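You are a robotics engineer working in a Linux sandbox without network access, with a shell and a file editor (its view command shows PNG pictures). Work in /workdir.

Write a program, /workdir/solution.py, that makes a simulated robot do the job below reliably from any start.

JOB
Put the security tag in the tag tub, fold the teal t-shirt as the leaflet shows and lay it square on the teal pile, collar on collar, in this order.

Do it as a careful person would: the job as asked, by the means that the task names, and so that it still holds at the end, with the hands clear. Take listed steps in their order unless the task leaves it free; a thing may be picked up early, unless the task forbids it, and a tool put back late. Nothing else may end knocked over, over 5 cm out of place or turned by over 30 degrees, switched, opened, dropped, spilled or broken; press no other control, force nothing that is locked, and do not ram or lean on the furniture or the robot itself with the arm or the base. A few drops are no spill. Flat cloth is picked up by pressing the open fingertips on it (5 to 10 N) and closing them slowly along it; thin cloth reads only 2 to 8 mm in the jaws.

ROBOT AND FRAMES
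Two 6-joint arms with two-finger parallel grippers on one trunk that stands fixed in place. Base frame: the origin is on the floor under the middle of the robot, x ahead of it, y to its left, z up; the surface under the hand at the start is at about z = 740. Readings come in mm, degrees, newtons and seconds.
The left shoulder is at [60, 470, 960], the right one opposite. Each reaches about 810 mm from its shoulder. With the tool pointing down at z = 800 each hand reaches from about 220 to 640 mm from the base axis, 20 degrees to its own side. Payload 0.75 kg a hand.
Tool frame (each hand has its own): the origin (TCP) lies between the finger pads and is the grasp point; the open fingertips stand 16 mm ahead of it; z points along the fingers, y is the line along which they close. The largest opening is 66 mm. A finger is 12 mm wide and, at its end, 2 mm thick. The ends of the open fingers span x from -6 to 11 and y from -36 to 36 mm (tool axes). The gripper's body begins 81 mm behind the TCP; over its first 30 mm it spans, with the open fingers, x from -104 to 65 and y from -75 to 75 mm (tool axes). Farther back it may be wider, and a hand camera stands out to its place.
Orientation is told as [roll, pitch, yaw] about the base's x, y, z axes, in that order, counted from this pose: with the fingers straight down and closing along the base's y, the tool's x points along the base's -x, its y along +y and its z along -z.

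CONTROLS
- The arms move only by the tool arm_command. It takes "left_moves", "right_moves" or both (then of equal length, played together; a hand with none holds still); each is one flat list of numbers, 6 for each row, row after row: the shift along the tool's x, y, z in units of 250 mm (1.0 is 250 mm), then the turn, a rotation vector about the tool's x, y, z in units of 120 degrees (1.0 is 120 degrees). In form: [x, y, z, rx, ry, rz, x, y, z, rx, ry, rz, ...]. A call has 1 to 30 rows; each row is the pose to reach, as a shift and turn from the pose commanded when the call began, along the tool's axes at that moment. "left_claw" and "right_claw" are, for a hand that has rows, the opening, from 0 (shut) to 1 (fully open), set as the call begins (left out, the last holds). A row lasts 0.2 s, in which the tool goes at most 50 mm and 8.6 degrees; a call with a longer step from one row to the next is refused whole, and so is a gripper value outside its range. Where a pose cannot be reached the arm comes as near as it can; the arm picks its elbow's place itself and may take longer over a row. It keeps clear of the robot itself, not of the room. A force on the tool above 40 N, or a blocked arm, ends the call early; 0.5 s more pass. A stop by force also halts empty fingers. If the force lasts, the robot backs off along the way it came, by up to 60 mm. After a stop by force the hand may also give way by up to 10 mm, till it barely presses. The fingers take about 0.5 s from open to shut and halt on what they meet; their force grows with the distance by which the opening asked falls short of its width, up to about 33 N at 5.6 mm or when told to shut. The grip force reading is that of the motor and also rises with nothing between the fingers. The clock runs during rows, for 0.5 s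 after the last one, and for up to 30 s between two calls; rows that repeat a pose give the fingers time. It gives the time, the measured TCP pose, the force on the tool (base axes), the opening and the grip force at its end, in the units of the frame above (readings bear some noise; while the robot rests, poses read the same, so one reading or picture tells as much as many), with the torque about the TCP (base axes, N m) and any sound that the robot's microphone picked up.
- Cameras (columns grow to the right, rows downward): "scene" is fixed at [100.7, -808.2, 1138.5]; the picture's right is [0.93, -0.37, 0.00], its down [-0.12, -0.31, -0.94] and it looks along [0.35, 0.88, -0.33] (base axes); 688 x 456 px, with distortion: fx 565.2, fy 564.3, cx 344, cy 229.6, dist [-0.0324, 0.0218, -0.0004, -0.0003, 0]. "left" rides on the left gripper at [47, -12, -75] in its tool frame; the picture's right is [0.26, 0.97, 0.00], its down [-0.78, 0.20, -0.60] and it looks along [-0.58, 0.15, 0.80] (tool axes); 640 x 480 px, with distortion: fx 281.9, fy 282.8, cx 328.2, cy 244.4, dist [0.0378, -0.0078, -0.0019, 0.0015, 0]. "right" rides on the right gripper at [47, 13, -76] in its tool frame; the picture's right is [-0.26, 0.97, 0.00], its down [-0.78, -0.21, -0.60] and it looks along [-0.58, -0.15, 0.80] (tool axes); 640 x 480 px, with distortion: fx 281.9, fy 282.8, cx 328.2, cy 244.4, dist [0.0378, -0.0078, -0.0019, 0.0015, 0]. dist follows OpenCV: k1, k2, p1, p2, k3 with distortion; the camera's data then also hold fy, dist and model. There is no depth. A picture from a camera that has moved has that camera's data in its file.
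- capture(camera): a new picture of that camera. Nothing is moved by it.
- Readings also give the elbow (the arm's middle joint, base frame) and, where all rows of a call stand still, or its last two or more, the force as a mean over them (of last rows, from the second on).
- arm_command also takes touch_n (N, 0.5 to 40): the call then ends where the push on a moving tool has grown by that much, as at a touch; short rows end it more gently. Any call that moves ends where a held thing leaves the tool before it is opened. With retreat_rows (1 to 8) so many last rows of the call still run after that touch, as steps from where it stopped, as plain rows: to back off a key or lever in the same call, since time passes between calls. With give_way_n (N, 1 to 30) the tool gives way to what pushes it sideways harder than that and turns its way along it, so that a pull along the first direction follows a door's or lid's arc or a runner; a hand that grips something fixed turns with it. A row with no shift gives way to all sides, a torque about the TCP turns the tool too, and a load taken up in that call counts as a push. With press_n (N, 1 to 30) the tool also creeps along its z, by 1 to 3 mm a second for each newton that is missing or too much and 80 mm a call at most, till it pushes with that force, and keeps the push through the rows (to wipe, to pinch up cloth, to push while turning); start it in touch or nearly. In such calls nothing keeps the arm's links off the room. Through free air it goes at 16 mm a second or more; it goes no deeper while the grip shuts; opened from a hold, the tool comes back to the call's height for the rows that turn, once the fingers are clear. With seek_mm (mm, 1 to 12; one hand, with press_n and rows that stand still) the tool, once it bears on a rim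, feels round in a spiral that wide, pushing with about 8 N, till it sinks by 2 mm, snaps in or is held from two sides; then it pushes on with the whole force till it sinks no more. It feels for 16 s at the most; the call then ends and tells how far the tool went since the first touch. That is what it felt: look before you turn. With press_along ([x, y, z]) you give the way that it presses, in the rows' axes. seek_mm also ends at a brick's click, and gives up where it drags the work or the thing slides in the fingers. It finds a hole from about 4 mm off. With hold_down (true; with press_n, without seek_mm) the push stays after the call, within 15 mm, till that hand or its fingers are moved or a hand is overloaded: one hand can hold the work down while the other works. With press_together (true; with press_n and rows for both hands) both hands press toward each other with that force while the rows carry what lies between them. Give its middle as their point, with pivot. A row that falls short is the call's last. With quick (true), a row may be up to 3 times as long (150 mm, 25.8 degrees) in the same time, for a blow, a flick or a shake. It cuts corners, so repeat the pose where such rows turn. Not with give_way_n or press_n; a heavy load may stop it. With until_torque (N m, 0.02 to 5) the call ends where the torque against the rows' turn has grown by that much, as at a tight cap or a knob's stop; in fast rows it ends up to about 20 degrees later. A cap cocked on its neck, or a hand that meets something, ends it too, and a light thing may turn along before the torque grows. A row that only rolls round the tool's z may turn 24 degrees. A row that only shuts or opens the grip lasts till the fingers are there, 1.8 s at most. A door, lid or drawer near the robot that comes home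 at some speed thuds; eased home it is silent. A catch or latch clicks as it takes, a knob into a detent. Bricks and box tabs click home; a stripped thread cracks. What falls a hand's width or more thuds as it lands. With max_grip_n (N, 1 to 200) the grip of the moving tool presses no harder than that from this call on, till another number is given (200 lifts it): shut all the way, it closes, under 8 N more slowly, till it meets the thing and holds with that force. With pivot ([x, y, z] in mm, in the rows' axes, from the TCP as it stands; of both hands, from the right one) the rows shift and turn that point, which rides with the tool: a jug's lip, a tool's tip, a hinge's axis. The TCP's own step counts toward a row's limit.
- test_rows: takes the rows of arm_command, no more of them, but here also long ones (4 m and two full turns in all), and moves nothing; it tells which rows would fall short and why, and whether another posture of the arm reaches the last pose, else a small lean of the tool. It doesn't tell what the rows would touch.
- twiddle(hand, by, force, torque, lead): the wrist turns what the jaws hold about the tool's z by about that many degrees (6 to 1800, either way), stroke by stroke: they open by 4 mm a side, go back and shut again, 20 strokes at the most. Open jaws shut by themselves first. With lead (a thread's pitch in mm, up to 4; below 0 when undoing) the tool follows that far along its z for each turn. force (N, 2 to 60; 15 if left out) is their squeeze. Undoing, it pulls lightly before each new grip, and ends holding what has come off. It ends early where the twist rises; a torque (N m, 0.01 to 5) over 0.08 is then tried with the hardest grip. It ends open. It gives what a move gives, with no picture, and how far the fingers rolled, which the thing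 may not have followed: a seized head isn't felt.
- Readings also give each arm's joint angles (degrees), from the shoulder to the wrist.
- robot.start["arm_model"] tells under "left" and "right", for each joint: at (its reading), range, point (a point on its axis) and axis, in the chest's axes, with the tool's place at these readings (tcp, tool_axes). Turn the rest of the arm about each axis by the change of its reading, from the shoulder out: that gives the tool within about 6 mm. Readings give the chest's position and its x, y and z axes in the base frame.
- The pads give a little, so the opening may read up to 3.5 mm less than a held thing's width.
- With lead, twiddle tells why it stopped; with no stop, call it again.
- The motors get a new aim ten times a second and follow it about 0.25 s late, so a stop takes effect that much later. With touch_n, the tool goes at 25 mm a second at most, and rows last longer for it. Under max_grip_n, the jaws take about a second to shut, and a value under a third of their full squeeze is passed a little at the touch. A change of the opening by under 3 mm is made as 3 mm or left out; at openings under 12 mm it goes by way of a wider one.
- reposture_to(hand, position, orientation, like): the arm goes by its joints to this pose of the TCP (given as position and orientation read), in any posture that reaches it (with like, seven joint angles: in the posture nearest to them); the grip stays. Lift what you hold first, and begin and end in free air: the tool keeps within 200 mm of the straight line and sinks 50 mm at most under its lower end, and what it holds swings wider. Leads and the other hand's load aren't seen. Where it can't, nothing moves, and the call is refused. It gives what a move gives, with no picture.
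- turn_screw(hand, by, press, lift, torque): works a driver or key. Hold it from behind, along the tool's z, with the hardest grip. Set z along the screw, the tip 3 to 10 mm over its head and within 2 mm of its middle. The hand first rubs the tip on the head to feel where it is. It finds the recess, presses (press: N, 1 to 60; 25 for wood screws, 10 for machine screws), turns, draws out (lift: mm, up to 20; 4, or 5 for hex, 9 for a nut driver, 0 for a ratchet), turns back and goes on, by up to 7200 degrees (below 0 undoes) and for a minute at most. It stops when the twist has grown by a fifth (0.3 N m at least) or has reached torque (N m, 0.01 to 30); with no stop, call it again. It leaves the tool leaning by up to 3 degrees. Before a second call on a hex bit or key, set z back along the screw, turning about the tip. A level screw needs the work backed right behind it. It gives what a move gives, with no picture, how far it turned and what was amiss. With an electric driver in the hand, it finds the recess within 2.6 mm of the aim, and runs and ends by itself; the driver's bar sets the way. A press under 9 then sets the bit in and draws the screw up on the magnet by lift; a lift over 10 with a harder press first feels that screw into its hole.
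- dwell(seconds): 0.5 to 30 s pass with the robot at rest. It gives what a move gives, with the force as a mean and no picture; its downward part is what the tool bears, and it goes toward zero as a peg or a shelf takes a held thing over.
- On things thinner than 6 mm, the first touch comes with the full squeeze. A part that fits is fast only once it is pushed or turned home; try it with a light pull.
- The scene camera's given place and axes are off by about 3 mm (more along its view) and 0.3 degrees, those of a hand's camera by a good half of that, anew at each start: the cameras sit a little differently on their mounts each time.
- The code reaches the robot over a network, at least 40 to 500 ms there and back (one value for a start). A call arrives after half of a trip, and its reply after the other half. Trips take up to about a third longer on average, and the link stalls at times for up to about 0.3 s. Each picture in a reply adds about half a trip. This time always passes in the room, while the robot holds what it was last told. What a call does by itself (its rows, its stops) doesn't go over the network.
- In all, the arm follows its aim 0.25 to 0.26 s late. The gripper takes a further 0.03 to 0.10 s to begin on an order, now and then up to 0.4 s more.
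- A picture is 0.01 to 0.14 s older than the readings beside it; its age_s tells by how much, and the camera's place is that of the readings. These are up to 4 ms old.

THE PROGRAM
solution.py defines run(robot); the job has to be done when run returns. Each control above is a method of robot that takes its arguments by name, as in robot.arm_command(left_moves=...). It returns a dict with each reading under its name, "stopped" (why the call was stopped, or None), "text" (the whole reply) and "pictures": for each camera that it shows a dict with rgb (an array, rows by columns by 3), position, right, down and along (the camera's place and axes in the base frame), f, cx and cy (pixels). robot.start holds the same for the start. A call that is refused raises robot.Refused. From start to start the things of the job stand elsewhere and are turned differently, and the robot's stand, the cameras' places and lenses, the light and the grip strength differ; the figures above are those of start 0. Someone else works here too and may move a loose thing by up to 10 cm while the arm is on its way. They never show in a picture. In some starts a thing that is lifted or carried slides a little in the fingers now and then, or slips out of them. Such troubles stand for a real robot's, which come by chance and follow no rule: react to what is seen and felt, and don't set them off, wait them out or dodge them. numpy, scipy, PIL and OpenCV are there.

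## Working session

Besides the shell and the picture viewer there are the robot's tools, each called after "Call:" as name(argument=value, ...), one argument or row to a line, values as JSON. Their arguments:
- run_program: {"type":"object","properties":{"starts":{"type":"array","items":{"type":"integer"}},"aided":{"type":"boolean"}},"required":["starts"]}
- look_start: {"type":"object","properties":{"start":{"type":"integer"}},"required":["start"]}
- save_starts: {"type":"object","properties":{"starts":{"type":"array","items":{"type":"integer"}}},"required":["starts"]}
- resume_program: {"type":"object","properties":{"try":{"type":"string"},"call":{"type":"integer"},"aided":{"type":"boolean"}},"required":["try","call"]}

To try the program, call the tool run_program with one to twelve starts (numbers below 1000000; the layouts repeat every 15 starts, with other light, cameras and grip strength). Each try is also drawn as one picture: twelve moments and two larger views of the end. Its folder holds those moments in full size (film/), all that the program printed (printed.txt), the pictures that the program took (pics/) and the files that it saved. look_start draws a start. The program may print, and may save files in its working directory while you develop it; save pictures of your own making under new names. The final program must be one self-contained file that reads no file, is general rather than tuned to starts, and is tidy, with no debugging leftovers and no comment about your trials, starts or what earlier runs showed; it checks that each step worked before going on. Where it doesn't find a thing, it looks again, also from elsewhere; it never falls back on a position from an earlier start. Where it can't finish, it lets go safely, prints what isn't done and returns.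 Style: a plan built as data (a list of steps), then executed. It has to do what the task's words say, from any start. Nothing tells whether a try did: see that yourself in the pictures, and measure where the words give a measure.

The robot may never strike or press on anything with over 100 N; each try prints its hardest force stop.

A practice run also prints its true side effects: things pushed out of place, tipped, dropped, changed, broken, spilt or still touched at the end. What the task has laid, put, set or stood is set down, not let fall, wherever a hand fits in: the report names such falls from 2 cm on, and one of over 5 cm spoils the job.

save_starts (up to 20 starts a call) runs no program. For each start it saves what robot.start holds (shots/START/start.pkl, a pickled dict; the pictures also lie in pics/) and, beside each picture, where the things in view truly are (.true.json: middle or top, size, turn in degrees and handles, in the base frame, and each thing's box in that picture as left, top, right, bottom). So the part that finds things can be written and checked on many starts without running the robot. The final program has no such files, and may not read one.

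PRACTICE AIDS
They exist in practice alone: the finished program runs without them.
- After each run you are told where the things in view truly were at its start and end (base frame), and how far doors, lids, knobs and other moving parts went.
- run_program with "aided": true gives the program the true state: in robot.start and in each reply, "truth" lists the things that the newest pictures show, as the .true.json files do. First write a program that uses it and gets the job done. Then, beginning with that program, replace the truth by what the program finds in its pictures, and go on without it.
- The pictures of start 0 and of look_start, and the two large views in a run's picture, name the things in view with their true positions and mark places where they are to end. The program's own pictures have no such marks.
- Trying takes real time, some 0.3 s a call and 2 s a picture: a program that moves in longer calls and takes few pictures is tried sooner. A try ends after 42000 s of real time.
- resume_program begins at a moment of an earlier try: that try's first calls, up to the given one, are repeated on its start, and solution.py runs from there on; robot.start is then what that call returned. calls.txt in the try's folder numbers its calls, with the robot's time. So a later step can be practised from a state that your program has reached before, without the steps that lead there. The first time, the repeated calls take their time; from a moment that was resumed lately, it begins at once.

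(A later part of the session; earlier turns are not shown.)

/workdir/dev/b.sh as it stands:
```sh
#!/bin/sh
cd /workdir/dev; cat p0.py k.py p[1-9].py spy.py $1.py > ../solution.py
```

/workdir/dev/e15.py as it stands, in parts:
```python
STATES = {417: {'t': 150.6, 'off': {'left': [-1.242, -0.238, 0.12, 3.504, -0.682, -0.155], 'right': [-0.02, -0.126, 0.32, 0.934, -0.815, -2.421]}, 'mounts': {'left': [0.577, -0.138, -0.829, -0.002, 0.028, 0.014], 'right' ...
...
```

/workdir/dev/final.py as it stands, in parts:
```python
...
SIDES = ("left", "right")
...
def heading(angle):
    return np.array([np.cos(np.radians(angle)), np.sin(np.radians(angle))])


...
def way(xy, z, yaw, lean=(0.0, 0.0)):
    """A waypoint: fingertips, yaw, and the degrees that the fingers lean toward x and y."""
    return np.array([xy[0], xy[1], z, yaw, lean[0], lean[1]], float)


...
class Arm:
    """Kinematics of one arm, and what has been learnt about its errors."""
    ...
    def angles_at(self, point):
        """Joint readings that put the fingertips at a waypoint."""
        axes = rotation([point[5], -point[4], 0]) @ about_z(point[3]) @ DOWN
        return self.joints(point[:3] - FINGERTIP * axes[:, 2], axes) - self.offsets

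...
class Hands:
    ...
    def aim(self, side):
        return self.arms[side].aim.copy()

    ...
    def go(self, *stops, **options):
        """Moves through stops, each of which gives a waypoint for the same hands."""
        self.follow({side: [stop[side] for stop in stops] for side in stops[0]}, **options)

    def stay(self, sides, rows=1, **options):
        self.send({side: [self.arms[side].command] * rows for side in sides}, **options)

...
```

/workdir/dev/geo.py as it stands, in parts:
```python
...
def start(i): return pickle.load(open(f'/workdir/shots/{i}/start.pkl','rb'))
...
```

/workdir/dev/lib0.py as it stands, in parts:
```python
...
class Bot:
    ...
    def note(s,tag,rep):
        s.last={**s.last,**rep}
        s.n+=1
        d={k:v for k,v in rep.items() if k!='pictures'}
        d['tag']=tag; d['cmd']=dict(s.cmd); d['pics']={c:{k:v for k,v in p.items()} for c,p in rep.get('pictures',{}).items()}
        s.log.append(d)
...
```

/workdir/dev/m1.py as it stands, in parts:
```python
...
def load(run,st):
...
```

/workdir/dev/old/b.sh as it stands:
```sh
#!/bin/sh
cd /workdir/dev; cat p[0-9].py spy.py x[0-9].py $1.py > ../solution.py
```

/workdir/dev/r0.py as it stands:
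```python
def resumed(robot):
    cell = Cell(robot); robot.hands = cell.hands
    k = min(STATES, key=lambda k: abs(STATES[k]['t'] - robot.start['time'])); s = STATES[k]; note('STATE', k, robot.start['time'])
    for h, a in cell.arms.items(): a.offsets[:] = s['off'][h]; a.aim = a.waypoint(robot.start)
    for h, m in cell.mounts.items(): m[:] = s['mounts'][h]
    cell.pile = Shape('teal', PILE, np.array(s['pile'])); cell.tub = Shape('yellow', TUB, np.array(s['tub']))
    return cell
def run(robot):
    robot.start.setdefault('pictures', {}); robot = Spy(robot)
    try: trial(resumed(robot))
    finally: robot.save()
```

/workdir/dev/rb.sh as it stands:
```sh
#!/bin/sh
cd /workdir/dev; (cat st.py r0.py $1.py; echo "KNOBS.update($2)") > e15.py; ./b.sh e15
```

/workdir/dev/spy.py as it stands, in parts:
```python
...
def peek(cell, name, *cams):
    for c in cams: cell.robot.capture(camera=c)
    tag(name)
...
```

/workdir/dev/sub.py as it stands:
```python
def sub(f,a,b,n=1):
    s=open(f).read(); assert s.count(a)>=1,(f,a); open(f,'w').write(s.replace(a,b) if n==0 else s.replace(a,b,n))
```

```bash
cd /workdir/runs; ls | tail -20; sed -n 100,114p 062_start417/calls.txt | cut -c1-330; ls 063* 064*; cat 063*/notes.txt 064*/notes.txt | cut -c1-400; cat ../dev/s26.py
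```

```text
061_start308
061_start309
061_start310
061_start311
061_start313
061_start314
062_start405
062_start406
062_start407
062_start408
062_start409
062_start411
062_start413
062_start414
062_start415
062_start416
062_start417
062_start419
063_start417
064_start417
100 159.6 s arm_command
101 165.1 s arm_command
102 166.6 s arm_command
103 171.2 s arm_command
104 174.0 s arm_command
105 174.1 s capture
106 177.9 s arm_command
107 180.2 s arm_command
108 186.2 s arm_command
109 189.2 s arm_command
110 191.1 s arm_command
111 196.5 s arm_command
112 196.7 s capture
113 196.8 s capture
114 198.8 s arm_command
063_start417:
calls.txt
film
film.png
log.pkl
notes.txt
pics
printed.txt
solution.py

064_start417:
calls.txt
film
film.png
log.pkl
notes.txt
pics
printed.txt
solution.py
STATE 416 180.2
{'text': "time: 180.2\nleft_position: [271.3, 51.2, 785.8]\nleft_orientation: [1.3, -5.9, 178.4]\nleft_ft_force: [5.3, -10.6, -3.7]\nleft_wrist_torque: [0.12, 0.01, 0.07]\nleft_grip_width: 2.0\nleft_finger_force: 32.8\nleft_joint angles: [60.8, 38.0, 0.0, 87.7, 6.8, 56.4, -124.6]\nleft_elbow: [172.9, 268.1, 1160.0]\nright_position: [404.0, 34.7, 785.5]\nright_orientation: [16.7, 15.9, -3.7]\nright
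left [ 273.9   41.7  775.1 -180.7   -6.3   -5.5]
right [399.9  36.5 768.5  -6.2 -14.3  16.9]
  1 capture {'camera': 'scene'}
    SHIRT [[305.0, 17.0, 753.0], [355.0, 29.0, 749.0], [371.0, -11.0, 748.0], [365.0, -21.0, 768.0]] neck [352.0, 10.0, 785.0] top 793.0 open 0.23
  2 capture {'camera': 'left'}
  3 capture {'camera': 'right'}
#### x
STATE 416 189.2
{'text': "time: 189.2\nleft_position: [273.1, 105.3, 856.0]\nleft_orientation: [1.8, -5.8, 178.2]\nleft_ft_force: [-0.2, -0.1, -4.9]\nleft_wrist_torque: [-0.15, -0.03, -0.04]\nleft_grip_width: 22.1\nleft_finger_force: 0.1\nleft_joint angles: [57.0, 23.2, 0.0, 98.5, 6.6, 60.3, -128.2]\nleft_elbow: [153.9, 325.1, 1212.0]\nright_position: [407.2, 83.2, 841.1]\nright_orientation: [27.9, 10.9, -4.2]\nr
left [ 274.5   96.   844.3 -181.1   -6.1   -6.1]
right [404.9  88.3 824.4  -7.   -7.9  27.8]
  1 capture {'camera': 'scene'}
    SHIRT [[305.0, 29.0, 754.0], [358.0, 35.0, 750.0], [371.0, -4.0, 751.0], [357.0, 7.0, 776.0]] neck [354.0, 76.0, 815.0] top 854.0 open 0.27
  2 capture {'camera': 'left'}
  3 capture {'camera': 'right'}
#### x
from off import *
ims=[]
for a in sys.argv[1:]:
    L,arms,V=calibrated(*map(int,a.split(':')))
    for v in V:
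        ims.append(crop(v,(340,40,790),170,480,360) if v.cam=='scene' else cv2.resize(np.ascontiguousarray(v.rgb[::-1,::-1,::-1]),(480,360)))
grid(ims,3)
```

```bash
cd /workdir/dev; python3 - <<'E'
import cv2,glob,numpy as np
ims=[]
for r in ('063','064'):
    fs=sorted(glob.glob(f'/workdir/runs/{r}_start417/pics/*.png')); print(fs)
    for f in fs[-3:]:
        im=cv2.imread(f)
        if 'scene' in f: im=cv2.resize(im[130:330,170:437],(640,480),interpolation=cv2.INTER_CUBIC)
        ims.append(im)
cv2.imwrite('z.png',np.vstack([np.hstack(ims[:3]),np.hstack(ims[3:])]))
E
```

```text
['/workdir/runs/063_start417/pics/134_scene.png', '/workdir/runs/063_start417/pics/135_left.png', '/workdir/runs/063_start417/pics/136_right.png']
['/workdir/runs/064_start417/pics/138_scene.png', '/workdir/runs/064_start417/pics/139_left.png', '/workdir/runs/064_start417/pics/140_right.png']
```

View /workdir/dev/z.png

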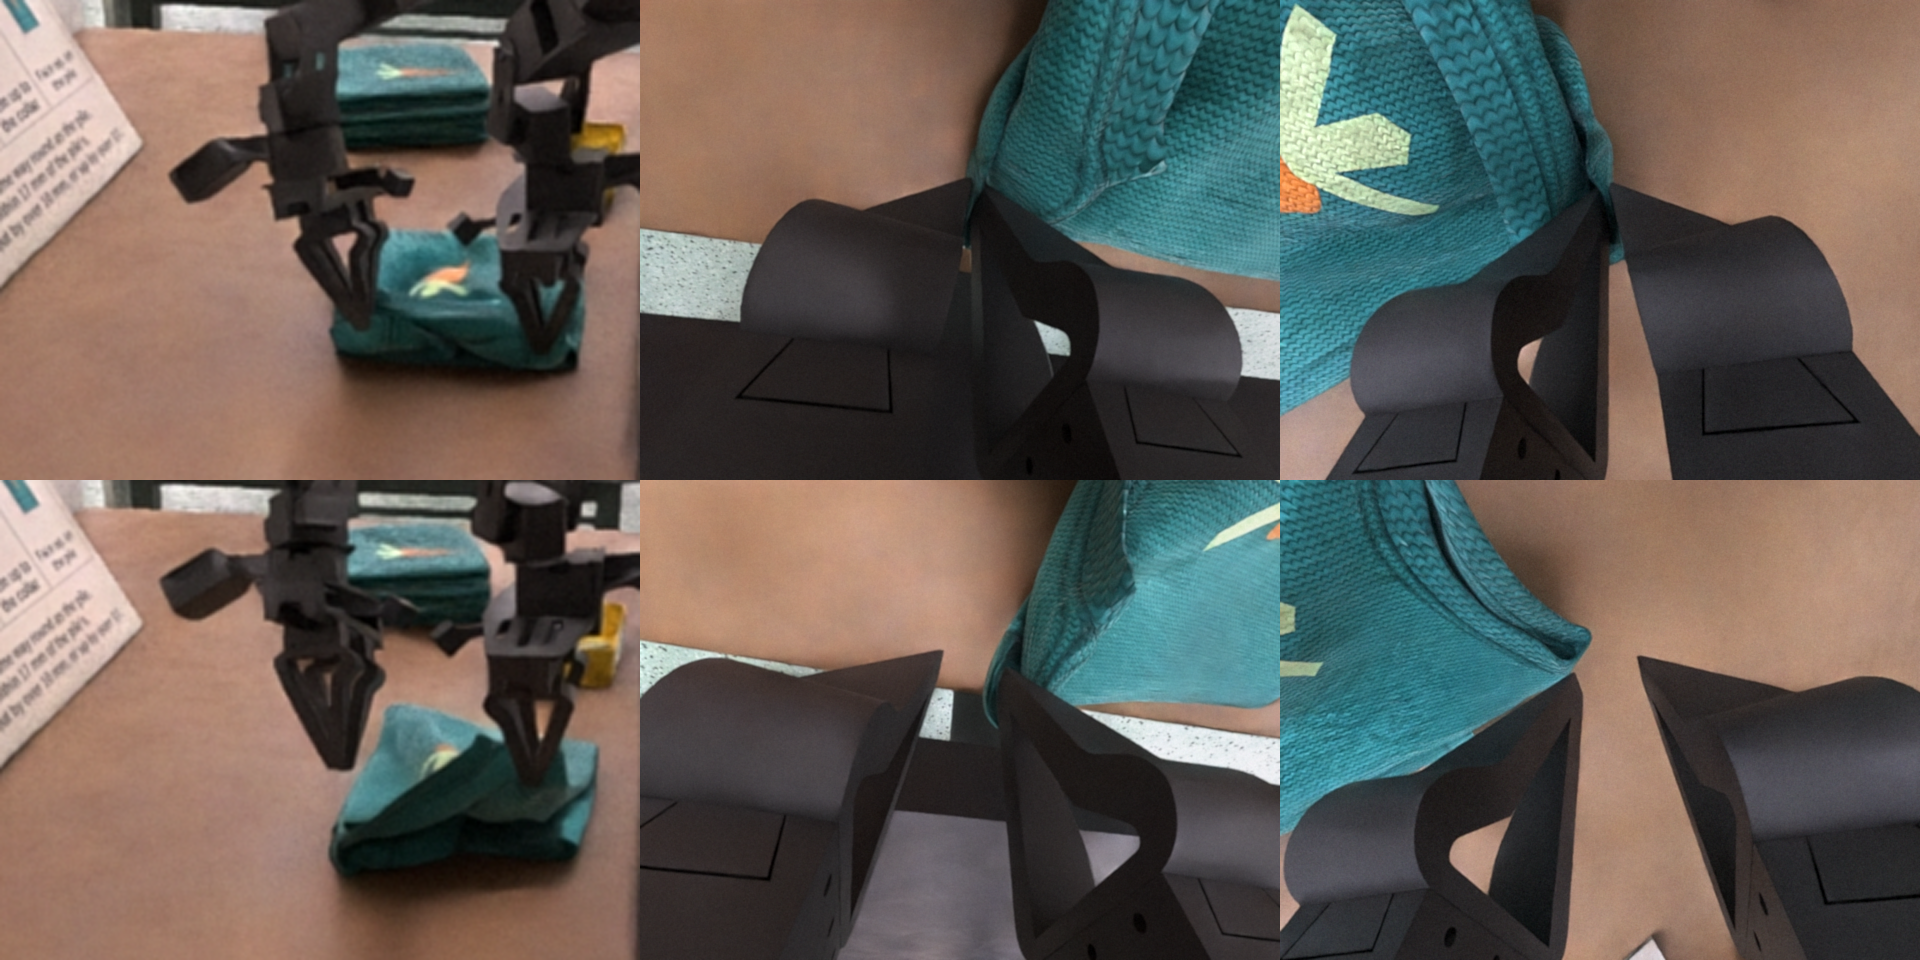

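```bash
cd /workdir/dev; PYTHONPATH=. python3 - <<'E'
from sub import sub
sub('r0.py',"k = min(STATES, key=lambda k: abs(STATES[k]['t'] - robot.start['time']));","k = K('st', 0) or min(STATES, key=lambda k: abs(STATES[k]['t'] - robot.start['time']));")
E
cat > r18.py <<'E'
def trial(cell):
    hands = cell.hands; toward = K('toward', 88)
    def to(far, up, **kw):
        hands.go({s: np.r_[base[s][:2] + far * heading(toward), z + up, base[s][3:]] for s, z in (('left', 765), ('right', 772))}, step=15, **kw)
    base = {s: hands.aim(s) for s in SIDES}; note(base)
    hands.stay(SIDES, opening=K('op', 22)); peek(cell, 'x', 'scene', 'left')
    to(25, 0); peek(cell, 'x', 'scene', 'left')
    to(51, 0); peek(cell, 'x', 'scene', 'left')
    to(54, 25); peek(cell, 'x', 'scene', 'left')
    hands.stay(SIDES, 2, opening=60); peek(cell, 'x', 'scene', 'left')
    to(54, 70); peek(cell, 'x', 'scene', 'left')
E
./rb.sh r18 "st=417"; cat > s27.py <<'E'
import cv2,glob,numpy as np,sys
ims=[]
for a in sys.argv[1:]:
    r,s=a.split(':')
    for f in sorted(glob.glob(f'/workdir/runs/{int(r):03d}_start{s}/pics/*.png')):
        im=cv2.imread(f)
        if 'scene' in f: im=im[130:330,170:437]
        ims.append(cv2.resize(im,(440,330),interpolation=cv2.INTER_CUBIC))
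while len(ims)%4: ims.append(ims[0]*0)
cv2.imwrite('z.png',np.vstack([np.hstack(ims[i:i+4]) for i in range(0,len(ims),4)]))
E
```

```text
(no output)
```

Call:
resume_program(
  try="062_start417",
  call=107,
  aided=true,
)

```text
start 417: the program ran to its end; ended at 193 s after 18 calls; force stops 0; side effects: none; picture: runs/065_start417/film.png
truly, at the start (base frame, mm): security tag middle [410.0, 323.0, 751.0], turned 26.0 degrees; tag tub top [264.0, -344.0, 744.0], turned -95.0 degrees; teal t-shirt middle [431.0, 1.0, 744.0], its own corners (two of the hem, then the upper outer ends) [[221.0, 162.0, 745.0], [522.0, 23.0, 747.0], [551.0, -254.0, 743.0], [469.0, 242.0, 741.0]], the middle of its top edge [596.0, 8.0, 742.0], 75% lying open; tag tub middle [264.0, -344.0, 760.0], turned -95.0 degrees; folded teal t-shirt middle [482.0, -482.0, 792.0], turned -73.0 degrees; folded teal t-shirt middle [486.0, -475.0, 771.0], turned -72.0 degrees
truly, at the end (base frame, mm): security tag middle [260.0, -345.0, 755.0], turned 39.0 degrees; teal t-shirt middle [332.0, -29.0, 755.0], its own corners (two of the hem, then the upper outer ends) [[305.0, 30.0, 753.0], [357.0, 36.0, 750.0], [371.0, -4.0, 749.0], [359.0, -7.0, 772.0]], the middle of its top edge [361.0, 87.0, 757.0], 28% lying open
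```

```bash
cd /workdir/dev; cat ../runs/065*/notes.txt | cut -c1-220; python3 s27.py 65:417
```

```text
STATE 417 180.2
{'left': array([ 271.2,   49.9,  770.5, -184.6,   -3.1,   -0.2]), 'right': array([399.7,  43. , 771.8,  -4.1, -14.4,  19. ])}
  1 t=186.2 w=72 l n=1 at=[ 271.4   50.   770.4 -184.6   -3.2   -0.2] miss=[-0.2 -0.1 -0. ] F=[ 4.2 -9.1 -4.6] g=22.1 gf=0.0 
  1 t=186.2 w=72 r n=1 at=[400.   42.3 769.3  -4.  -14.5  18.7] miss=[-0.3  0.7  2.5] F=[ 0.1 -0.9 -0.4] g=22.4 gf=0.0 
  2 capture {'camera': 'scene'}
    SHIRT [[304.0, 16.0, 753.0], [355.0, 28.0, 749.0], [371.0, -12.0, 749.0], [364.0, -22.0, 769.0]] neck [353.0, 2.0, 782.0] top 789.0 open 0.24
  3 capture {'camera': 'left'}
#### x
  4 t=187.3 w=93 l n=2 at=[ 273.6   75.2  766.9 -184.7   -2.9   -0.3] miss=[-1.5 -0.4 -1.8] F=[ 5.1 -9.3 -4.2] g=22.1 gf=0.1 
  4 t=187.3 w=93 r n=2 at=[401.8  66.1 762.8  -4.3 -12.4  23.2] miss=[-1.5  1.8  9.2] F=[-14.4 -16.    2.7] g=22.4 gf=0.1 
  5 capture {'camera': 'scene'}
    SHIRT [[304.0, 17.0, 753.0], [355.0, 29.0, 749.0], [371.0, -11.0, 749.0], [364.0, -21.0, 769.0]] neck [358.0, 26.0, 780.0] top 792.0 open 0.25
  6 capture {'camera': 'left'}
#### x
  7 t=188.4 w=114 l n=2 at=[ 273.2  100.8  767.7 -185.    -3.    -0.3] miss=[-0.2 -0.  -2.7] F=[ 5.8 -8.9 -5.3] g=22.1 gf=0.1 
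  7 t=188.4 w=114 r n=2 at=[399.7  90.2 758.9  -4.4  -9.5  27.7] miss=[ 1.5  3.6 13. ] F=[-11.2 -14.9   3.9] g=22.4 gf=0.0 
  8 capture {'camera': 'scene'}
    SHIRT [[305.0, 28.0, 752.0], [357.0, 35.0, 750.0], [371.0, -5.0, 750.0], [360.0, -11.0, 771.0]] neck [354.0, 45.0, 777.0] top 792.0 open 0.26
  9 capture {'camera': 'left'}
#### x
 10 t=189.7 w=138 l n=3 at=[ 272.1  105.7  791.8 -185.    -2.9   -0.7] miss=[ 1.  -2.  -1.8] F=[ 4.9 -8.9 -4.6] g=22.1 gf=0.3 
 10 t=189.7 w=138 r n=3 at=[400.7  93.4 778.   -4.4  -9.5  28.4] miss=[ 0.6  3.4 18.9] F=[ 0.8 -0.8 -5.4] g=22.4 gf=0.0 
 11 capture {'camera': 'scene'}
    SHIRT [[304.0, 30.0, 753.0], [357.0, 36.0, 750.0], [371.0, -4.0, 750.0], [359.0, -7.0, 772.0]] neck [351.0, 48.0, 785.0] top 810.0 open 0.26
 12 capture {'camera': 'left'}
#### x
 13 t=191.0 w=160 l n=2 at=[ 272.3  106.8  792.2 -184.9   -3.    -0.6] miss=[ 0.8 -3.  -2.2] F=[ 4.8 -8.1 -4. ] g=60.1 gf=0.0 
 13 t=191.0 w=160 r n=2 at=[401.4  93.8 779.8  -4.4  -9.4  28.6] miss=[-0.1  3.  17.1] F=[ 6.3  6.8 -5.3] g=60.4 gf=0.1 
 14 capture {'camera': 'scene'}
    SHIRT [[305.0, 29.0, 753.0], [357.0, 36.0, 750.0], [371.0, -4.0, 749.0], [359.0, -7.0, 772.0]] neck [356.0, 64.0, 771.0] top 782.0 open 0.27
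 15 capture {'camera': 'left'}
#### x
 16 t=192.6 w=185 l n=4 at=[ 272.6  105.9  837.2 -184.5   -3.    -0.6] miss=[ 0.5 -2.1 -2.2] F=[-0.5  0.5 -5.1] g=60.1 gf=0.1 
 16 t=192.6 w=185 r n=4 at=[402.   93.3 823.7  -4.2  -8.6  29.3] miss=[-0.7  3.5 18.1] F=[ 9.3 11.9 -4.4] g=60.4 gf=0.0 
 17 capture {'camera': 'scene'}
    SHIRT [[305.0, 30.0, 753.0], [357.0, 36.0, 750.0], [371.0, -4.0, 749.0], [359.0, -7.0, 772.0]] neck [361.0, 87.0, 757.0] top 794.0 open 0.28
 18 capture {'camera': 'left'}
#### x
```

View /workdir/dev/z.png

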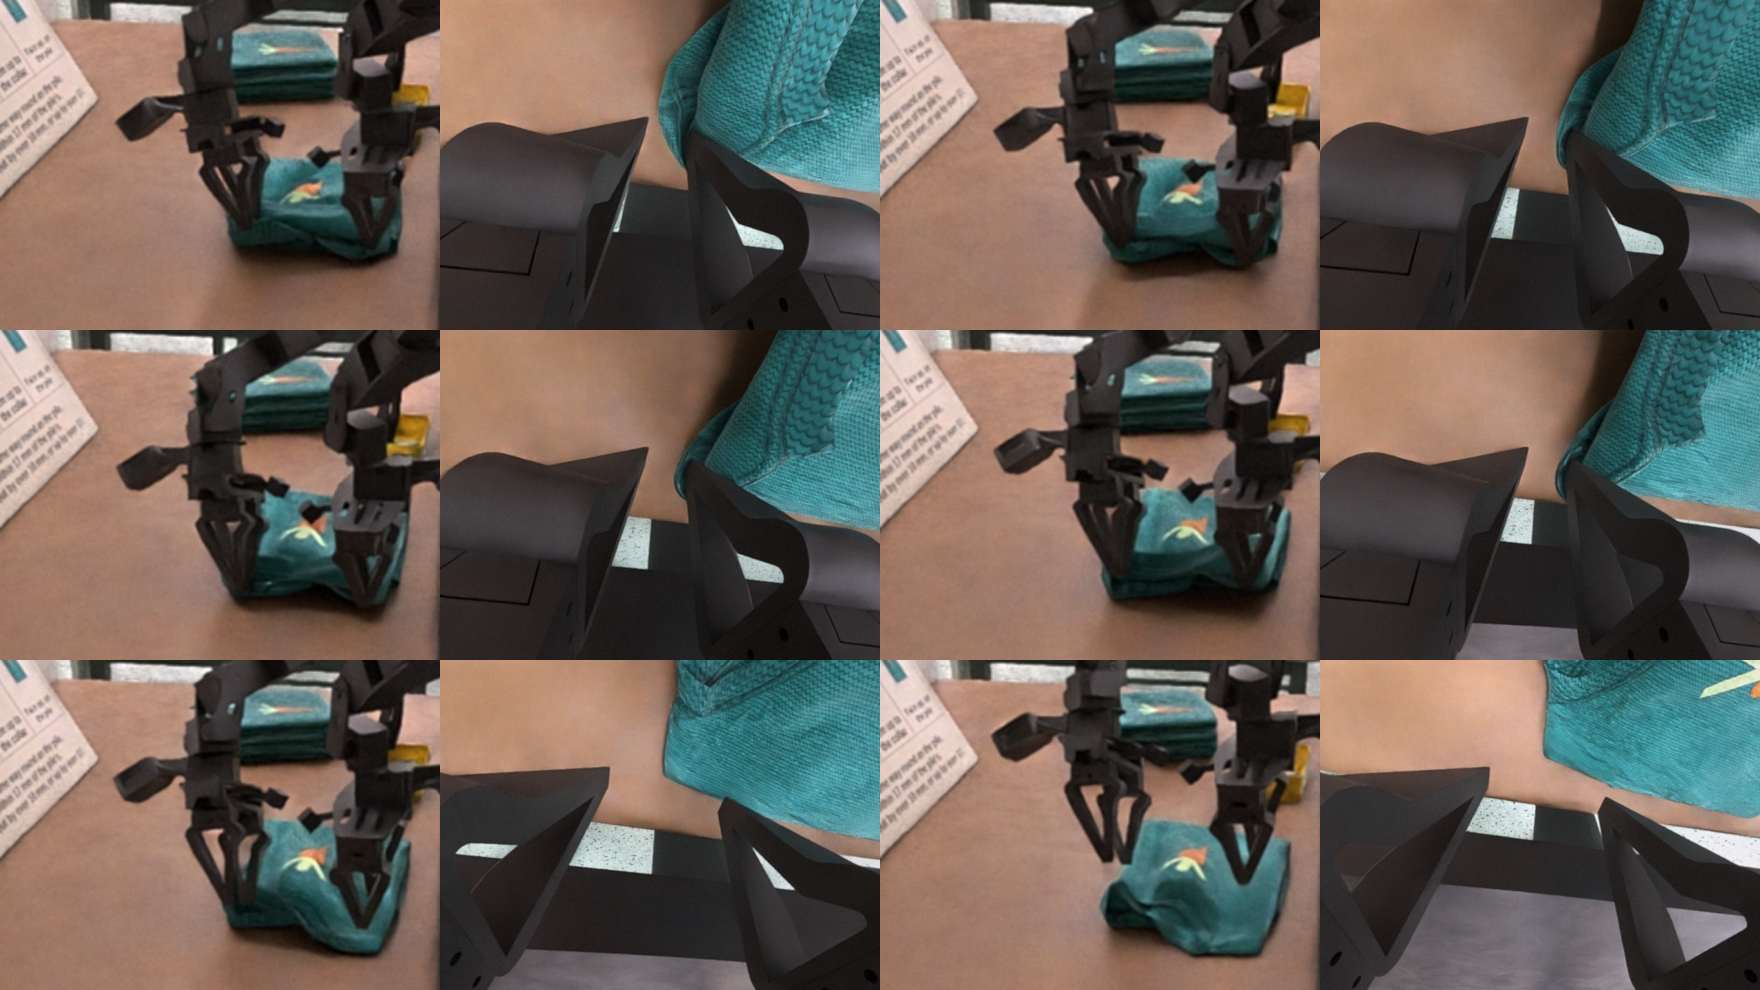

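```bash
cd /workdir/dev; cat > r18.py <<'E'
def trial(cell):
    hands = cell.hands; toward = K('toward', 88)
    def to(far, up, **kw):
        hands.go({s: np.r_[base[s][:2] + far * heading(toward), z + up, base[s][3:]] for s, z in (('left', 765), ('right', 772))}, step=15, **kw)
    base = {s: hands.aim(s) for s in SIDES}; note(base)
    for op in (22, 30, 38, 46, 22):
        hands.stay(SIDES, opening=op); peek(cell, 'x', 'left')
    to(51, 0); peek(cell, 'x', 'left')
    to(56, 70); peek(cell, 'x', 'scene', 'left')
E
./rb.sh r18 "st=417"
```

```text
(no output)
```

Call:
resume_program(
  try="062_start417",
  call=107,
  aided=true,
)

```text
start 417: the program ran to its end; ended at 196 s after 15 calls; force stops 0; side effects: none; picture: runs/066_start417/film.png
truly, at the start (base frame, mm): security tag middle [410.0, 323.0, 751.0], turned 26.0 degrees; tag tub top [264.0, -344.0, 744.0], turned -95.0 degrees; teal t-shirt middle [431.0, 1.0, 744.0], its own corners (two of the hem, then the upper outer ends) [[221.0, 162.0, 745.0], [522.0, 23.0, 747.0], [551.0, -254.0, 743.0], [469.0, 242.0, 741.0]], the middle of its top edge [596.0, 8.0, 742.0], 75% lying open; tag tub middle [264.0, -344.0, 760.0], turned -95.0 degrees; folded teal t-shirt middle [482.0, -482.0, 792.0], turned -73.0 degrees; folded teal t-shirt middle [486.0, -475.0, 771.0], turned -72.0 degrees
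truly, at the end (base frame, mm): security tag middle [260.0, -345.0, 755.0], turned 39.0 degrees; teal t-shirt middle [329.0, -25.0, 754.0], its own corners (two of the hem, then the upper outer ends) [[304.0, 31.0, 751.0], [358.0, 35.0, 750.0], [370.0, -5.0, 749.0], [355.0, 9.0, 771.0]], the middle of its top edge [351.0, 94.0, 742.0], 29% lying open
```

```bash
cd /workdir/dev; cat ../runs/066*/notes.txt | grep -v ' r n=' | cut -c1-220; python3 s27.py 66:417
```

```text
STATE 417 180.2
{'left': array([ 271.2,   49.9,  770.5, -184.6,   -3.1,   -0.2]), 'right': array([399.7,  43. , 771.8,  -4.1, -14.4,  19. ])}
  1 t=186.2 w=54 l n=1 at=[ 271.4   50.   770.4 -184.6   -3.2   -0.2] miss=[-0.2 -0.1 -0. ] F=[ 4.2 -9.1 -4.6] g=22.1 gf=0.0 
  2 capture {'camera': 'left'}
#### x
  3 t=187.2 w=67 l n=1 at=[ 271.8   50.9  770.1 -184.7   -3.    -0.2] miss=[-0.6 -1.   0.4] F=[ 5.8 -9.9 -4. ] g=30.0 gf=0.0 
  4 capture {'camera': 'left'}
#### x
  5 t=189.5 w=94 l n=1 at=[ 271.6   50.7  770.2 -184.6   -3.    -0.3] miss=[-0.4 -0.9  0.3] F=[ 2.3 -6.7 -4.2] g=38.0 gf=0.0 
  6 capture {'camera': 'left'}
#### x
  7 t=191.0 w=116 l n=1 at=[ 271.2   51.   769.9 -184.6   -3.1   -0.3] miss=[ 0.  -1.1  0.6] F=[  4.9 -10.5  -4.6] g=46.2 gf=0.0 
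  8 capture {'camera': 'left'}
#### x
  9 t=192.0 w=130 l n=1 at=[ 271.    50.9  769.8 -184.7   -3.2   -0.3] miss=[ 0.1 -1.   0.6] F=[ 2.3 -5.5 -4.2] g=22.1 gf=0.0 
 10 capture {'camera': 'left'}
#### x
 11 t=193.6 w=149 l n=5 at=[ 272.9  102.3  768.3 -185.2   -3.    -0.4] miss=[ 0.  -1.5 -3.3] F=[ 4.7 -9.3 -5.1] g=22.1 gf=0.1 
 12 capture {'camera': 'left'}
#### x
 13 t=195.9 w=180 l n=8 at=[ 274.3  106.7  838.6 -184.6   -3.    -0.5] miss=[-1.1 -0.9 -3.6] F=[ 0.8 -1.2 -5.8] g=22.1 gf=0.2 
 14 capture {'camera': 'scene'}
    SHIRT [[304.0, 31.0, 751.0], [358.0, 35.0, 750.0], [370.0, -5.0, 749.0], [355.0, 9.0, 771.0]] neck [351.0, 94.0, 742.0] top 783.0 open 0.29
 15 capture {'camera': 'left'}
#### x
```

View /workdir/dev/z.png

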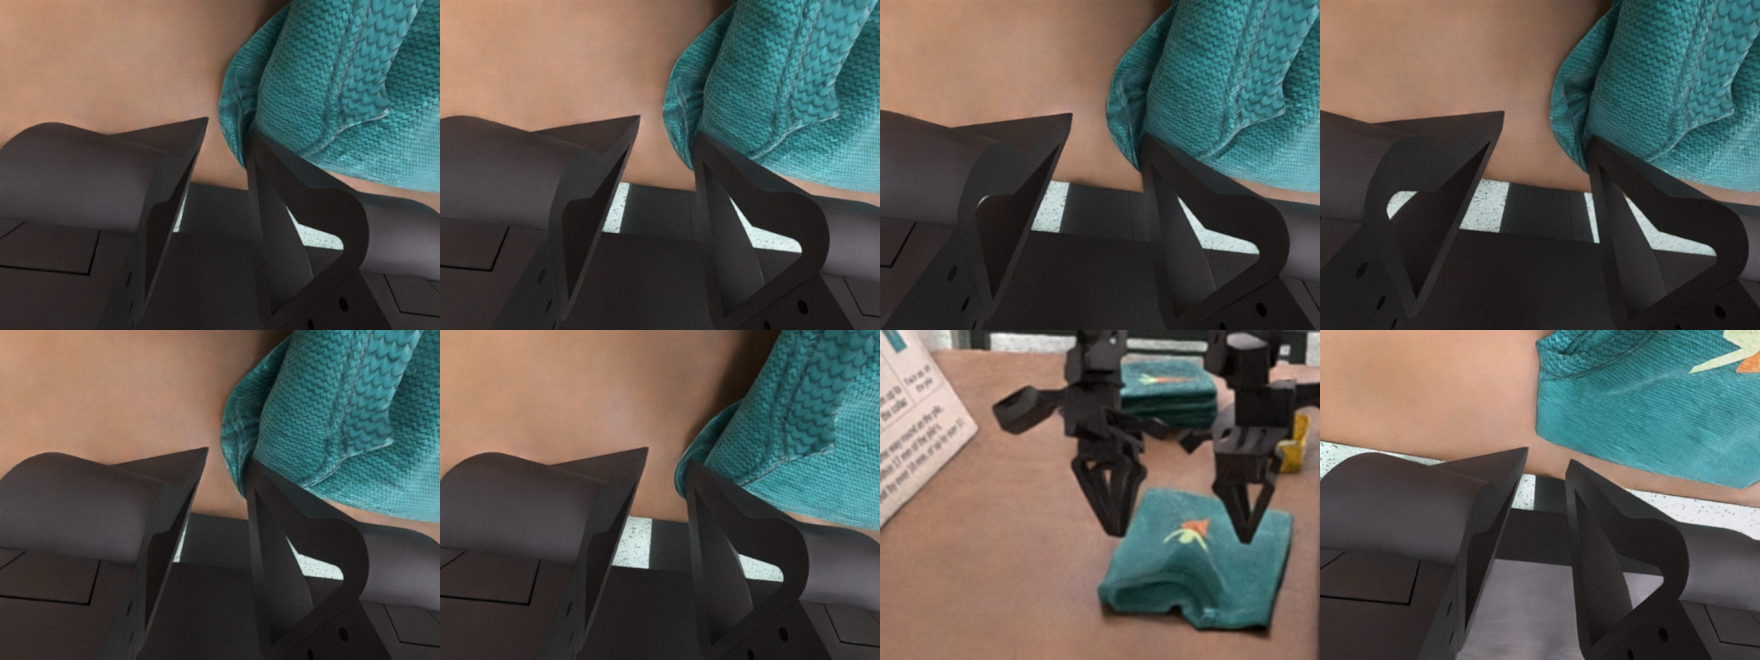

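```bash
cd /workdir/dev; cat > r18.py <<'E'
def trial(cell):
    hands = cell.hands; toward = K('toward', 88)
    def to(far, up, **kw):
        hands.go({s: np.r_[base[s][:2] + far * heading(toward), z + up, base[s][3:]] for s, z in (('left', 761), ('right', 772))}, step=15, **kw)
    hands.go({'left': hands.aim('left') + [0, 0, -3, 0, 0, -30]}); peek(cell, 'x', 'scene', 'left')
    base = {s: hands.aim(s) for s in SIDES}; note(base)
    hands.stay(SIDES, opening=22); peek(cell, 'x', 'left')
    to(25, 0); peek(cell, 'x', 'left')
    to(51, 0); peek(cell, 'x', 'scene', 'left')
    to(56, 70); peek(cell, 'x', 'scene', 'left')
E
./rb.sh r18 "st=417"
```

```text
(no output)
```

Call:
resume_program(
  try="062_start417",
  call=107,
  aided=true,
)

```text
start 417: the program crashed; ended at 184 s after 6 calls; force stops 0; side effects: wj tee is still touched; picture: runs/067_start417/film.png
truly, at the start (base frame, mm): security tag middle [410.0, 323.0, 751.0], turned 26.0 degrees; tag tub top [264.0, -344.0, 744.0], turned -95.0 degrees; teal t-shirt middle [431.0, 1.0, 744.0], its own corners (two of the hem, then the upper outer ends) [[221.0, 162.0, 745.0], [522.0, 23.0, 747.0], [551.0, -254.0, 743.0], [469.0, 242.0, 741.0]], the middle of its top edge [596.0, 8.0, 742.0], 75% lying open; tag tub middle [264.0, -344.0, 760.0], turned -95.0 degrees; folded teal t-shirt middle [482.0, -482.0, 792.0], turned -73.0 degrees; folded teal t-shirt middle [486.0, -475.0, 771.0], turned -72.0 degrees
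truly, at the end (base frame, mm): security tag middle [260.0, -345.0, 755.0], turned 39.0 degrees; tag tub top [264.0, -344.0, 744.0], turned -95.0 degrees; teal t-shirt middle [337.0, -44.0, 757.0], its own corners (two of the hem, then the upper outer ends) [[304.0, 17.0, 753.0], [355.0, 29.0, 749.0], [371.0, -11.0, 749.0], [364.0, -22.0, 769.0]], the middle of its top edge [355.0, 10.0, 784.0], 25% lying open; tag tub middle [264.0, -344.0, 760.0], turned -95.0 degrees; folding leaflet middle [805.0, -153.0, 873.0], turned -90.0 degrees
Traceback (most recent call last):
  File "solution.py", line 1409, in run
    try: trial(resumed(robot))
         ~~~~~^^^^^^^^^^^^^^^^
  File "solution.py", line 1418, in trial
    to(25, 0); peek(cell, 'x', 'left')
    ~~^^^^^^^
  File "solution.py", line 1414, in to
    hands.go({s: np.r_[base[s][:2] + far * heading(toward), z + up, base[s][3:]] for s, z in (('left', 761), ('right', 772))}, step=15, **kw)
    ~~~~~~~~^^^^^^^^^^^^^^^^^^^^^^^^^^^^^^^^^^^^^^^^^^^^^^^^^^^^^^^^^^^^^^^^^^^^^^^^^^^^^^^^^^^^^^^^^^^^^^^^^^^^^^^^^^^^^^^^^^^^^^^^^^^^^^^^^
  File "solution.py", line 260, in go
    self.follow({side: [stop[side] for stop in stops] for side in stops[0]}, **options)
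    ~~~~~~~~~~~^^^^^^^^^^^^^^^^^^^^^^^^^^^^^^^^^^^^^^^^^^^^^^^^^^^^^^^^^^^^^^^^^^^^^^^^
  File "solution.py", line 256, in follow
    self.send(dict(zip(routes, zip(*rows[first:first + 30]))), **options)
    ~~~~~~~~~^^^^^^^^^^^^^^^^^^^^^^^^^^^^^^^^^^^^^^^^^^^^^^^^^^^^^^^^^^^^
  File "solution.py", line 234, in send
    raise Trouble(f"a move ended early: {cut_short}")
<run_path>.Trouble: a move ended early: a pose is out of reach
```

```bash
cd /workdir/dev; cat ../runs/067*/notes.txt | grep -v ' r n=' | cut -c1-220; python3 s27.py 67:417
```

```text
STATE 417 180.2
  1 t=181.5 w=16 l n=4 at=[ 271.1   50.   771.2 -185.    -3.1  -29. ] miss=[ 0.5  0.2 -3.8] F=[ 5.1 -8.  -5.6] g=2.0 gf=32.7 
  2 capture {'camera': 'scene'}
    SHIRT [[304.0, 17.0, 753.0], [355.0, 29.0, 749.0], [371.0, -11.0, 749.0], [364.0, -21.0, 768.0]] neck [352.0, 14.0, 790.0] top 807.0 open 0.24
  3 capture {'camera': 'left'}
#### x
{'left': array([ 271.2,   49.9,  767.5, -184.6,   -3.1,  -30.2]), 'right': array([399.7,  43. , 771.8,  -4.1, -14.4,  19. ])}
  4 t=183.2 w=46 l n=1 at=[ 272.1   49.6  772.3 -184.7   -2.8  -29.1] miss=[-0.4  0.5 -4.9] F=[ 5.  -4.9 -7. ] g=22.1 gf=0.0 
  5 capture {'camera': 'left'}
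#### x
  6 t=184.1 w=60 l n=2 at=[ 271.7   55.8  772.2 -184.4   -2.8  -29. ] miss=[  1.2  19.1 -11.1] F=[ 5.  -7.6 -4.9] g=22.1 gf=0.1 
```

View /workdir/dev/z.png

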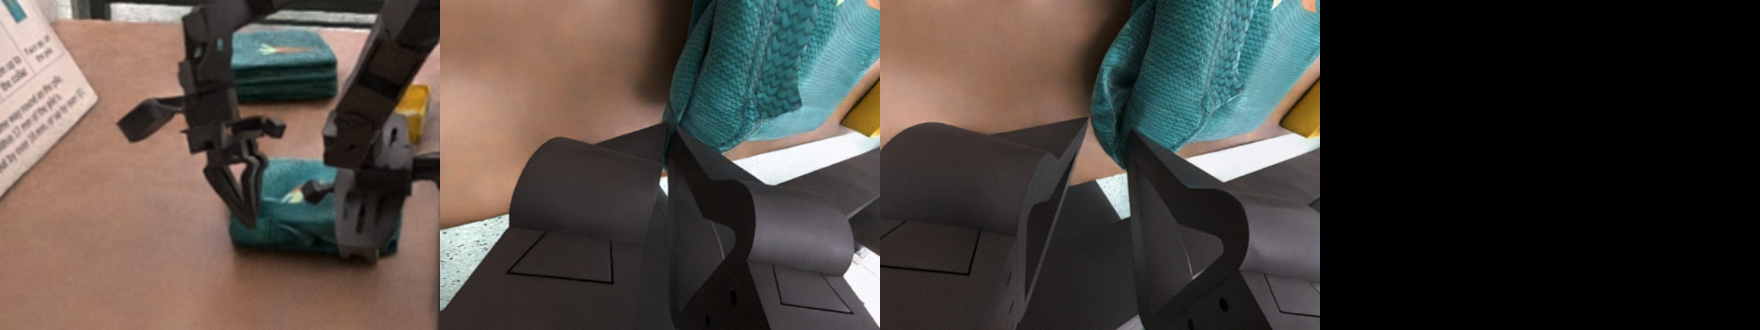

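```bash
cd /workdir/dev; python3 - <<'E'
import pickle
L=pickle.load(open('../runs/067_start417/log.pkl','rb'))
for d in L:
    if d['call']=='arm_command': print(d['left_joint angles'],d['right_joint angles'])
print(L[-1]['text'][-700:]); print(L[-1]['text'][:300])
import final as S, numpy as np
np.set_printoptions(precision=0,suppress=True)
a=S.Arm('left',L[0])
for x in (260,290,330):
  for y in (20,50,110):
    print(x,y,[a.angles_at(S.way((x,y),765,-182,(lx,-l)))[3:] for lx,l in ((-3,0),(-3,15),(-3,22),(-3,30),(5,22),(10,22))])
s=pickle.load(open('../shots/0/start.pkl','rb')); print([j['range'] for j in s['arm_model']['left']['joints']] if 'joints' in s['arm_model']['left'] else s['arm_model']['left'])
E
```

```text
[53.6, 29.3, 0.0, 112.0, 54.2, 25.1, -174.7] [48.5, 66.4, 0.0, 34.9, 23.5, 76.3, 49.4]
[53.6, 29.1, 0.0, 112.1, 54.4, 24.9, -174.4] [48.5, 66.6, 0.0, 34.8, 23.4, 76.2, 49.4]
[53.1, 28.5, 0.0, 113.2, 55.2, 24.8, -175.6] [48.7, 66.8, 0.0, 34.5, 24.4, 73.9, 49.0]
lbow: [177.1, 313.1, 1195.1]
left hand out of reach, approached as far as the arm can: row 1 (row 1: joint 6 at its end (1 is at the shoulder); short by 8.0 mm and 0.0 degrees)
right_position: [405.4, 43.1, 782.5]
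right_orientation: [18.8, 15.4, -3.7]
right_ft_force: [-13.7, -16.8, 3.5]
right_wrist_torque: [-0.18, 0.02, -0.03]
right_grip_width: 22.4
right_finger_force: 0.0
right_joint angles: [48.7, 66.8, 0.0, 34.5, 24.4, 73.9, 49.0]
right_elbow: [256.8, -244.8, 1023.8]
left joints allow a turn about the tool's z of: [0.0, -350.0]
right joints allow a turn about the tool's z of: [120.0, -220.0]
chest position: [-0.1, 0.1, 960.0]
chest axes: [[1.0, 0.0, 0.0], [0.0, 1.0, 0.0], [0.0, 0.0, 1.0]]
time: 184.1
left_position: [278.4, 64.0, 787.3]
left_orientation: [30.4, -2.8, 178.9]
left_ft_force: [5.0, -7.6, -4.9]
left_wrist_torque: [0.03, 0.11, -0.01]
left_grip_width: 22.1
left_finger_force: 0.1
left_joint angles: [53.1, 28.5, 0.0, 113.2, 55.2, 24.8, -175.6]
left_elbow: [177.1, 313.1, 1195.1
260 20 [array([ -3.,  59., 119.]), array([-16.,  38., 132.]), array([-28.,  30., 144.]), array([-51.,  23., 168.]), array([-14.,  21., 130.]), array([  1.,  17., 115.])]
260 50 [array([ -3.,  54., 121.]), array([-18.,  35., 136.]), array([-32.,  27., 150.]), array([-58.,  22., 178.]), array([-19.,  18., 137.]), array([ -2.,  14., 120.])]
260 110 [array([ -4.,  47., 125.]), array([-22.,  30., 145.]), array([-40.,  24., 164.]), array([ -69.,   23., -165.]), array([-33.,  14., 156.]), array([-17.,   8., 139.])]
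290 20 [array([ -3.,  61., 122.]), array([-16.,  41., 135.]), array([-27.,  33., 146.]), array([-48.,  26., 168.]), array([-16.,  24., 135.]), array([ -4.,  19., 123.])]
290 50 [array([ -3.,  57., 124.]), array([-18.,  38., 139.]), array([-31.,  31., 152.]), array([-53.,  25., 176.]), array([-20.,  21., 142.]), array([ -8.,  16., 129.])]
290 110 [array([ -3.,  50., 128.]), array([-22.,  33., 148.]), array([-38.,  28., 165.]), array([ -63.,   25., -168.]), array([-33.,  17., 159.]), array([-23.,  11., 149.])]
330 20 [array([ -3.,  65., 125.]), array([-16.,  45., 138.]), array([-26.,  37., 149.]), array([-44.,  31., 167.]), array([-18.,  28., 141.]), array([ -9.,  22., 131.])]
330 50 [array([ -3.,  60., 127.]), array([-17.,  42., 142.]), array([-29.,  35., 154.]), array([-48.,  30., 174.]), array([-22.,  25., 147.]), array([-13.,  19., 138.])]
330 110 [array([ -3.,  53., 132.]), array([-21.,  37., 151.]), array([-35.,  32., 166.]), array([ -56.,   29., -172.]), array([-31.,  21., 162.]), array([-26.,  15., 156.])]
{'at': [34.62, 0.58, 0.0, 96.73, -0.02, 83.91, 34.43], 'range': [[-175.0, 175.0], [-104.0, 70.0], [0.0, 0.0], [2.0, 178.0], [-175.0, 175.0], [-105.0, 126.0], [-175.0, 175.0]], 'point': [[60.0, 470.0, -48.0], [60.0, 470.0, 0.0], [60.0, 470.0, 0.0], [111.5, 434.4, 299.4], [274.8, 321.7, 273.9], [356.4, 265.4, 261.2], [354.6, 266.7, 156.4]], 'axis': [[0.0, 0.0, -1.0], [0.5681, 0.8229, 0.0], [0.0, 0.0, 0.0], [0.5681, 0.8229, 0.0], [-0.8162, 0.5635, 0.1274], [0.5682, 0.8229, 0.0004], [0.0175, -0.0125, 0.9998]], 'slides': [False, False, False, False, False, False, False], 'tcp': [353.0, 267.9, 61.5], 'tool_axes': [[-0.9999, 0.0025, 0.0167], [0.0027, 0.9999, 0.0125], [-0.0167, 0.0125, -0.9998]]}
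```

```bash
cd /workdir/dev; sed -i 's/\[0, 0, -3, 0, 0, -30\]/[0, 0, -3, 0, 4, -22]/' r18.py; ./rb.sh r18 "st=417"
```

```text
(no output)
```

Call:
resume_program(
  try="062_start417",
  call=107,
  aided=true,
)

```text
start 417: the program ran to its end; ended at 188 s after 13 calls; force stops 0; side effects: none; picture: runs/068_start417/film.png
truly, at the start (base frame, mm): security tag middle [410.0, 323.0, 751.0], turned 26.0 degrees; tag tub top [264.0, -344.0, 744.0], turned -95.0 degrees; teal t-shirt middle [431.0, 1.0, 744.0], its own corners (two of the hem, then the upper outer ends) [[221.0, 162.0, 745.0], [522.0, 23.0, 747.0], [551.0, -254.0, 743.0], [469.0, 242.0, 741.0]], the middle of its top edge [596.0, 8.0, 742.0], 75% lying open; tag tub middle [264.0, -344.0, 760.0], turned -95.0 degrees; folded teal t-shirt middle [482.0, -482.0, 792.0], turned -73.0 degrees; folded teal t-shirt middle [486.0, -475.0, 771.0], turned -72.0 degrees
truly, at the end (base frame, mm): security tag middle [260.0, -345.0, 755.0], turned 39.0 degrees; tag tub top [264.0, -344.0, 744.0], turned -95.0 degrees; teal t-shirt middle [336.0, -41.0, 754.0], its own corners (two of the hem, then the upper outer ends) [[304.0, 17.0, 753.0], [355.0, 29.0, 749.0], [372.0, -11.0, 749.0], [363.0, -20.0, 769.0]], the middle of its top edge [354.0, 78.0, 748.0], 28% lying open
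```

```bash
cd /workdir/dev; cat ../runs/068*/notes.txt | grep -v ' r n=' | cut -c1-220; python3 s27.py 68:417
```

```text
STATE 417 180.2
  1 t=181.3 w=19 l n=3 at=[ 270.5   51.4  770.4 -185.1    0.7  -22.1] miss=[ 0.7 -1.4 -3. ] F=[ 4.5 -8.4 -5.5] g=2.0 gf=32.7 
  2 capture {'camera': 'scene'}
    SHIRT [[304.0, 17.0, 753.0], [355.0, 29.0, 749.0], [371.0, -11.0, 749.0], [364.0, -21.0, 768.0]] neck [351.0, 14.0, 790.0] top 804.0 open 0.23
  3 capture {'camera': 'left'}
#### x
{'left': array([ 271.2,   49.9,  767.5, -184.6,    0.9,  -22.2]), 'right': array([399.7,  43. , 771.8,  -4.1, -14.4,  19. ])}
  4 t=183.0 w=49 l n=1 at=[ 270.3   51.7  770.4 -184.8    0.9  -22.5] miss=[ 0.9 -1.8 -2.9] F=[ 3.4 -4.4 -6.3] g=22.1 gf=0.0 
  5 capture {'camera': 'left'}
#### x
  6 t=184.2 w=70 l n=2 at=[ 271.7   76.3  764.3 -185.     0.7  -22.5] miss=[ 0.3 -1.4 -3.4] F=[ 4.8 -6.7 -5.8] g=22.1 gf=0.1 
  7 capture {'camera': 'left'}
#### x
  8 t=185.4 w=87 l n=2 at=[ 270.9  102.   765.2 -184.9    0.9  -22.6] miss=[ 2.  -1.2 -4.2] F=[ 5.  -6.7 -4.1] g=22.1 gf=0.0 
  9 capture {'camera': 'scene'}
    SHIRT [[304.0, 17.0, 753.0], [355.0, 29.0, 749.0], [371.0, -11.0, 749.0], [363.0, -20.0, 769.0]] neck [357.0, 68.0, 766.0] top 782.0 open 0.27
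 10 capture {'camera': 'left'}
#### x
 11 t=187.5 w=119 l n=7 at=[ 271.6  107.   836.5 -184.7    0.9  -22.8] miss=[ 1.5 -1.2 -5.5] F=[-0.4 -0.7 -6.3] g=22.1 gf=0.0 
 12 capture {'camera': 'scene'}
    SHIRT [[304.0, 17.0, 753.0], [355.0, 29.0, 749.0], [372.0, -11.0, 749.0], [363.0, -20.0, 769.0]] neck [354.0, 78.0, 748.0] top 779.0 open 0.28
 13 capture {'camera': 'left'}
#### x
```

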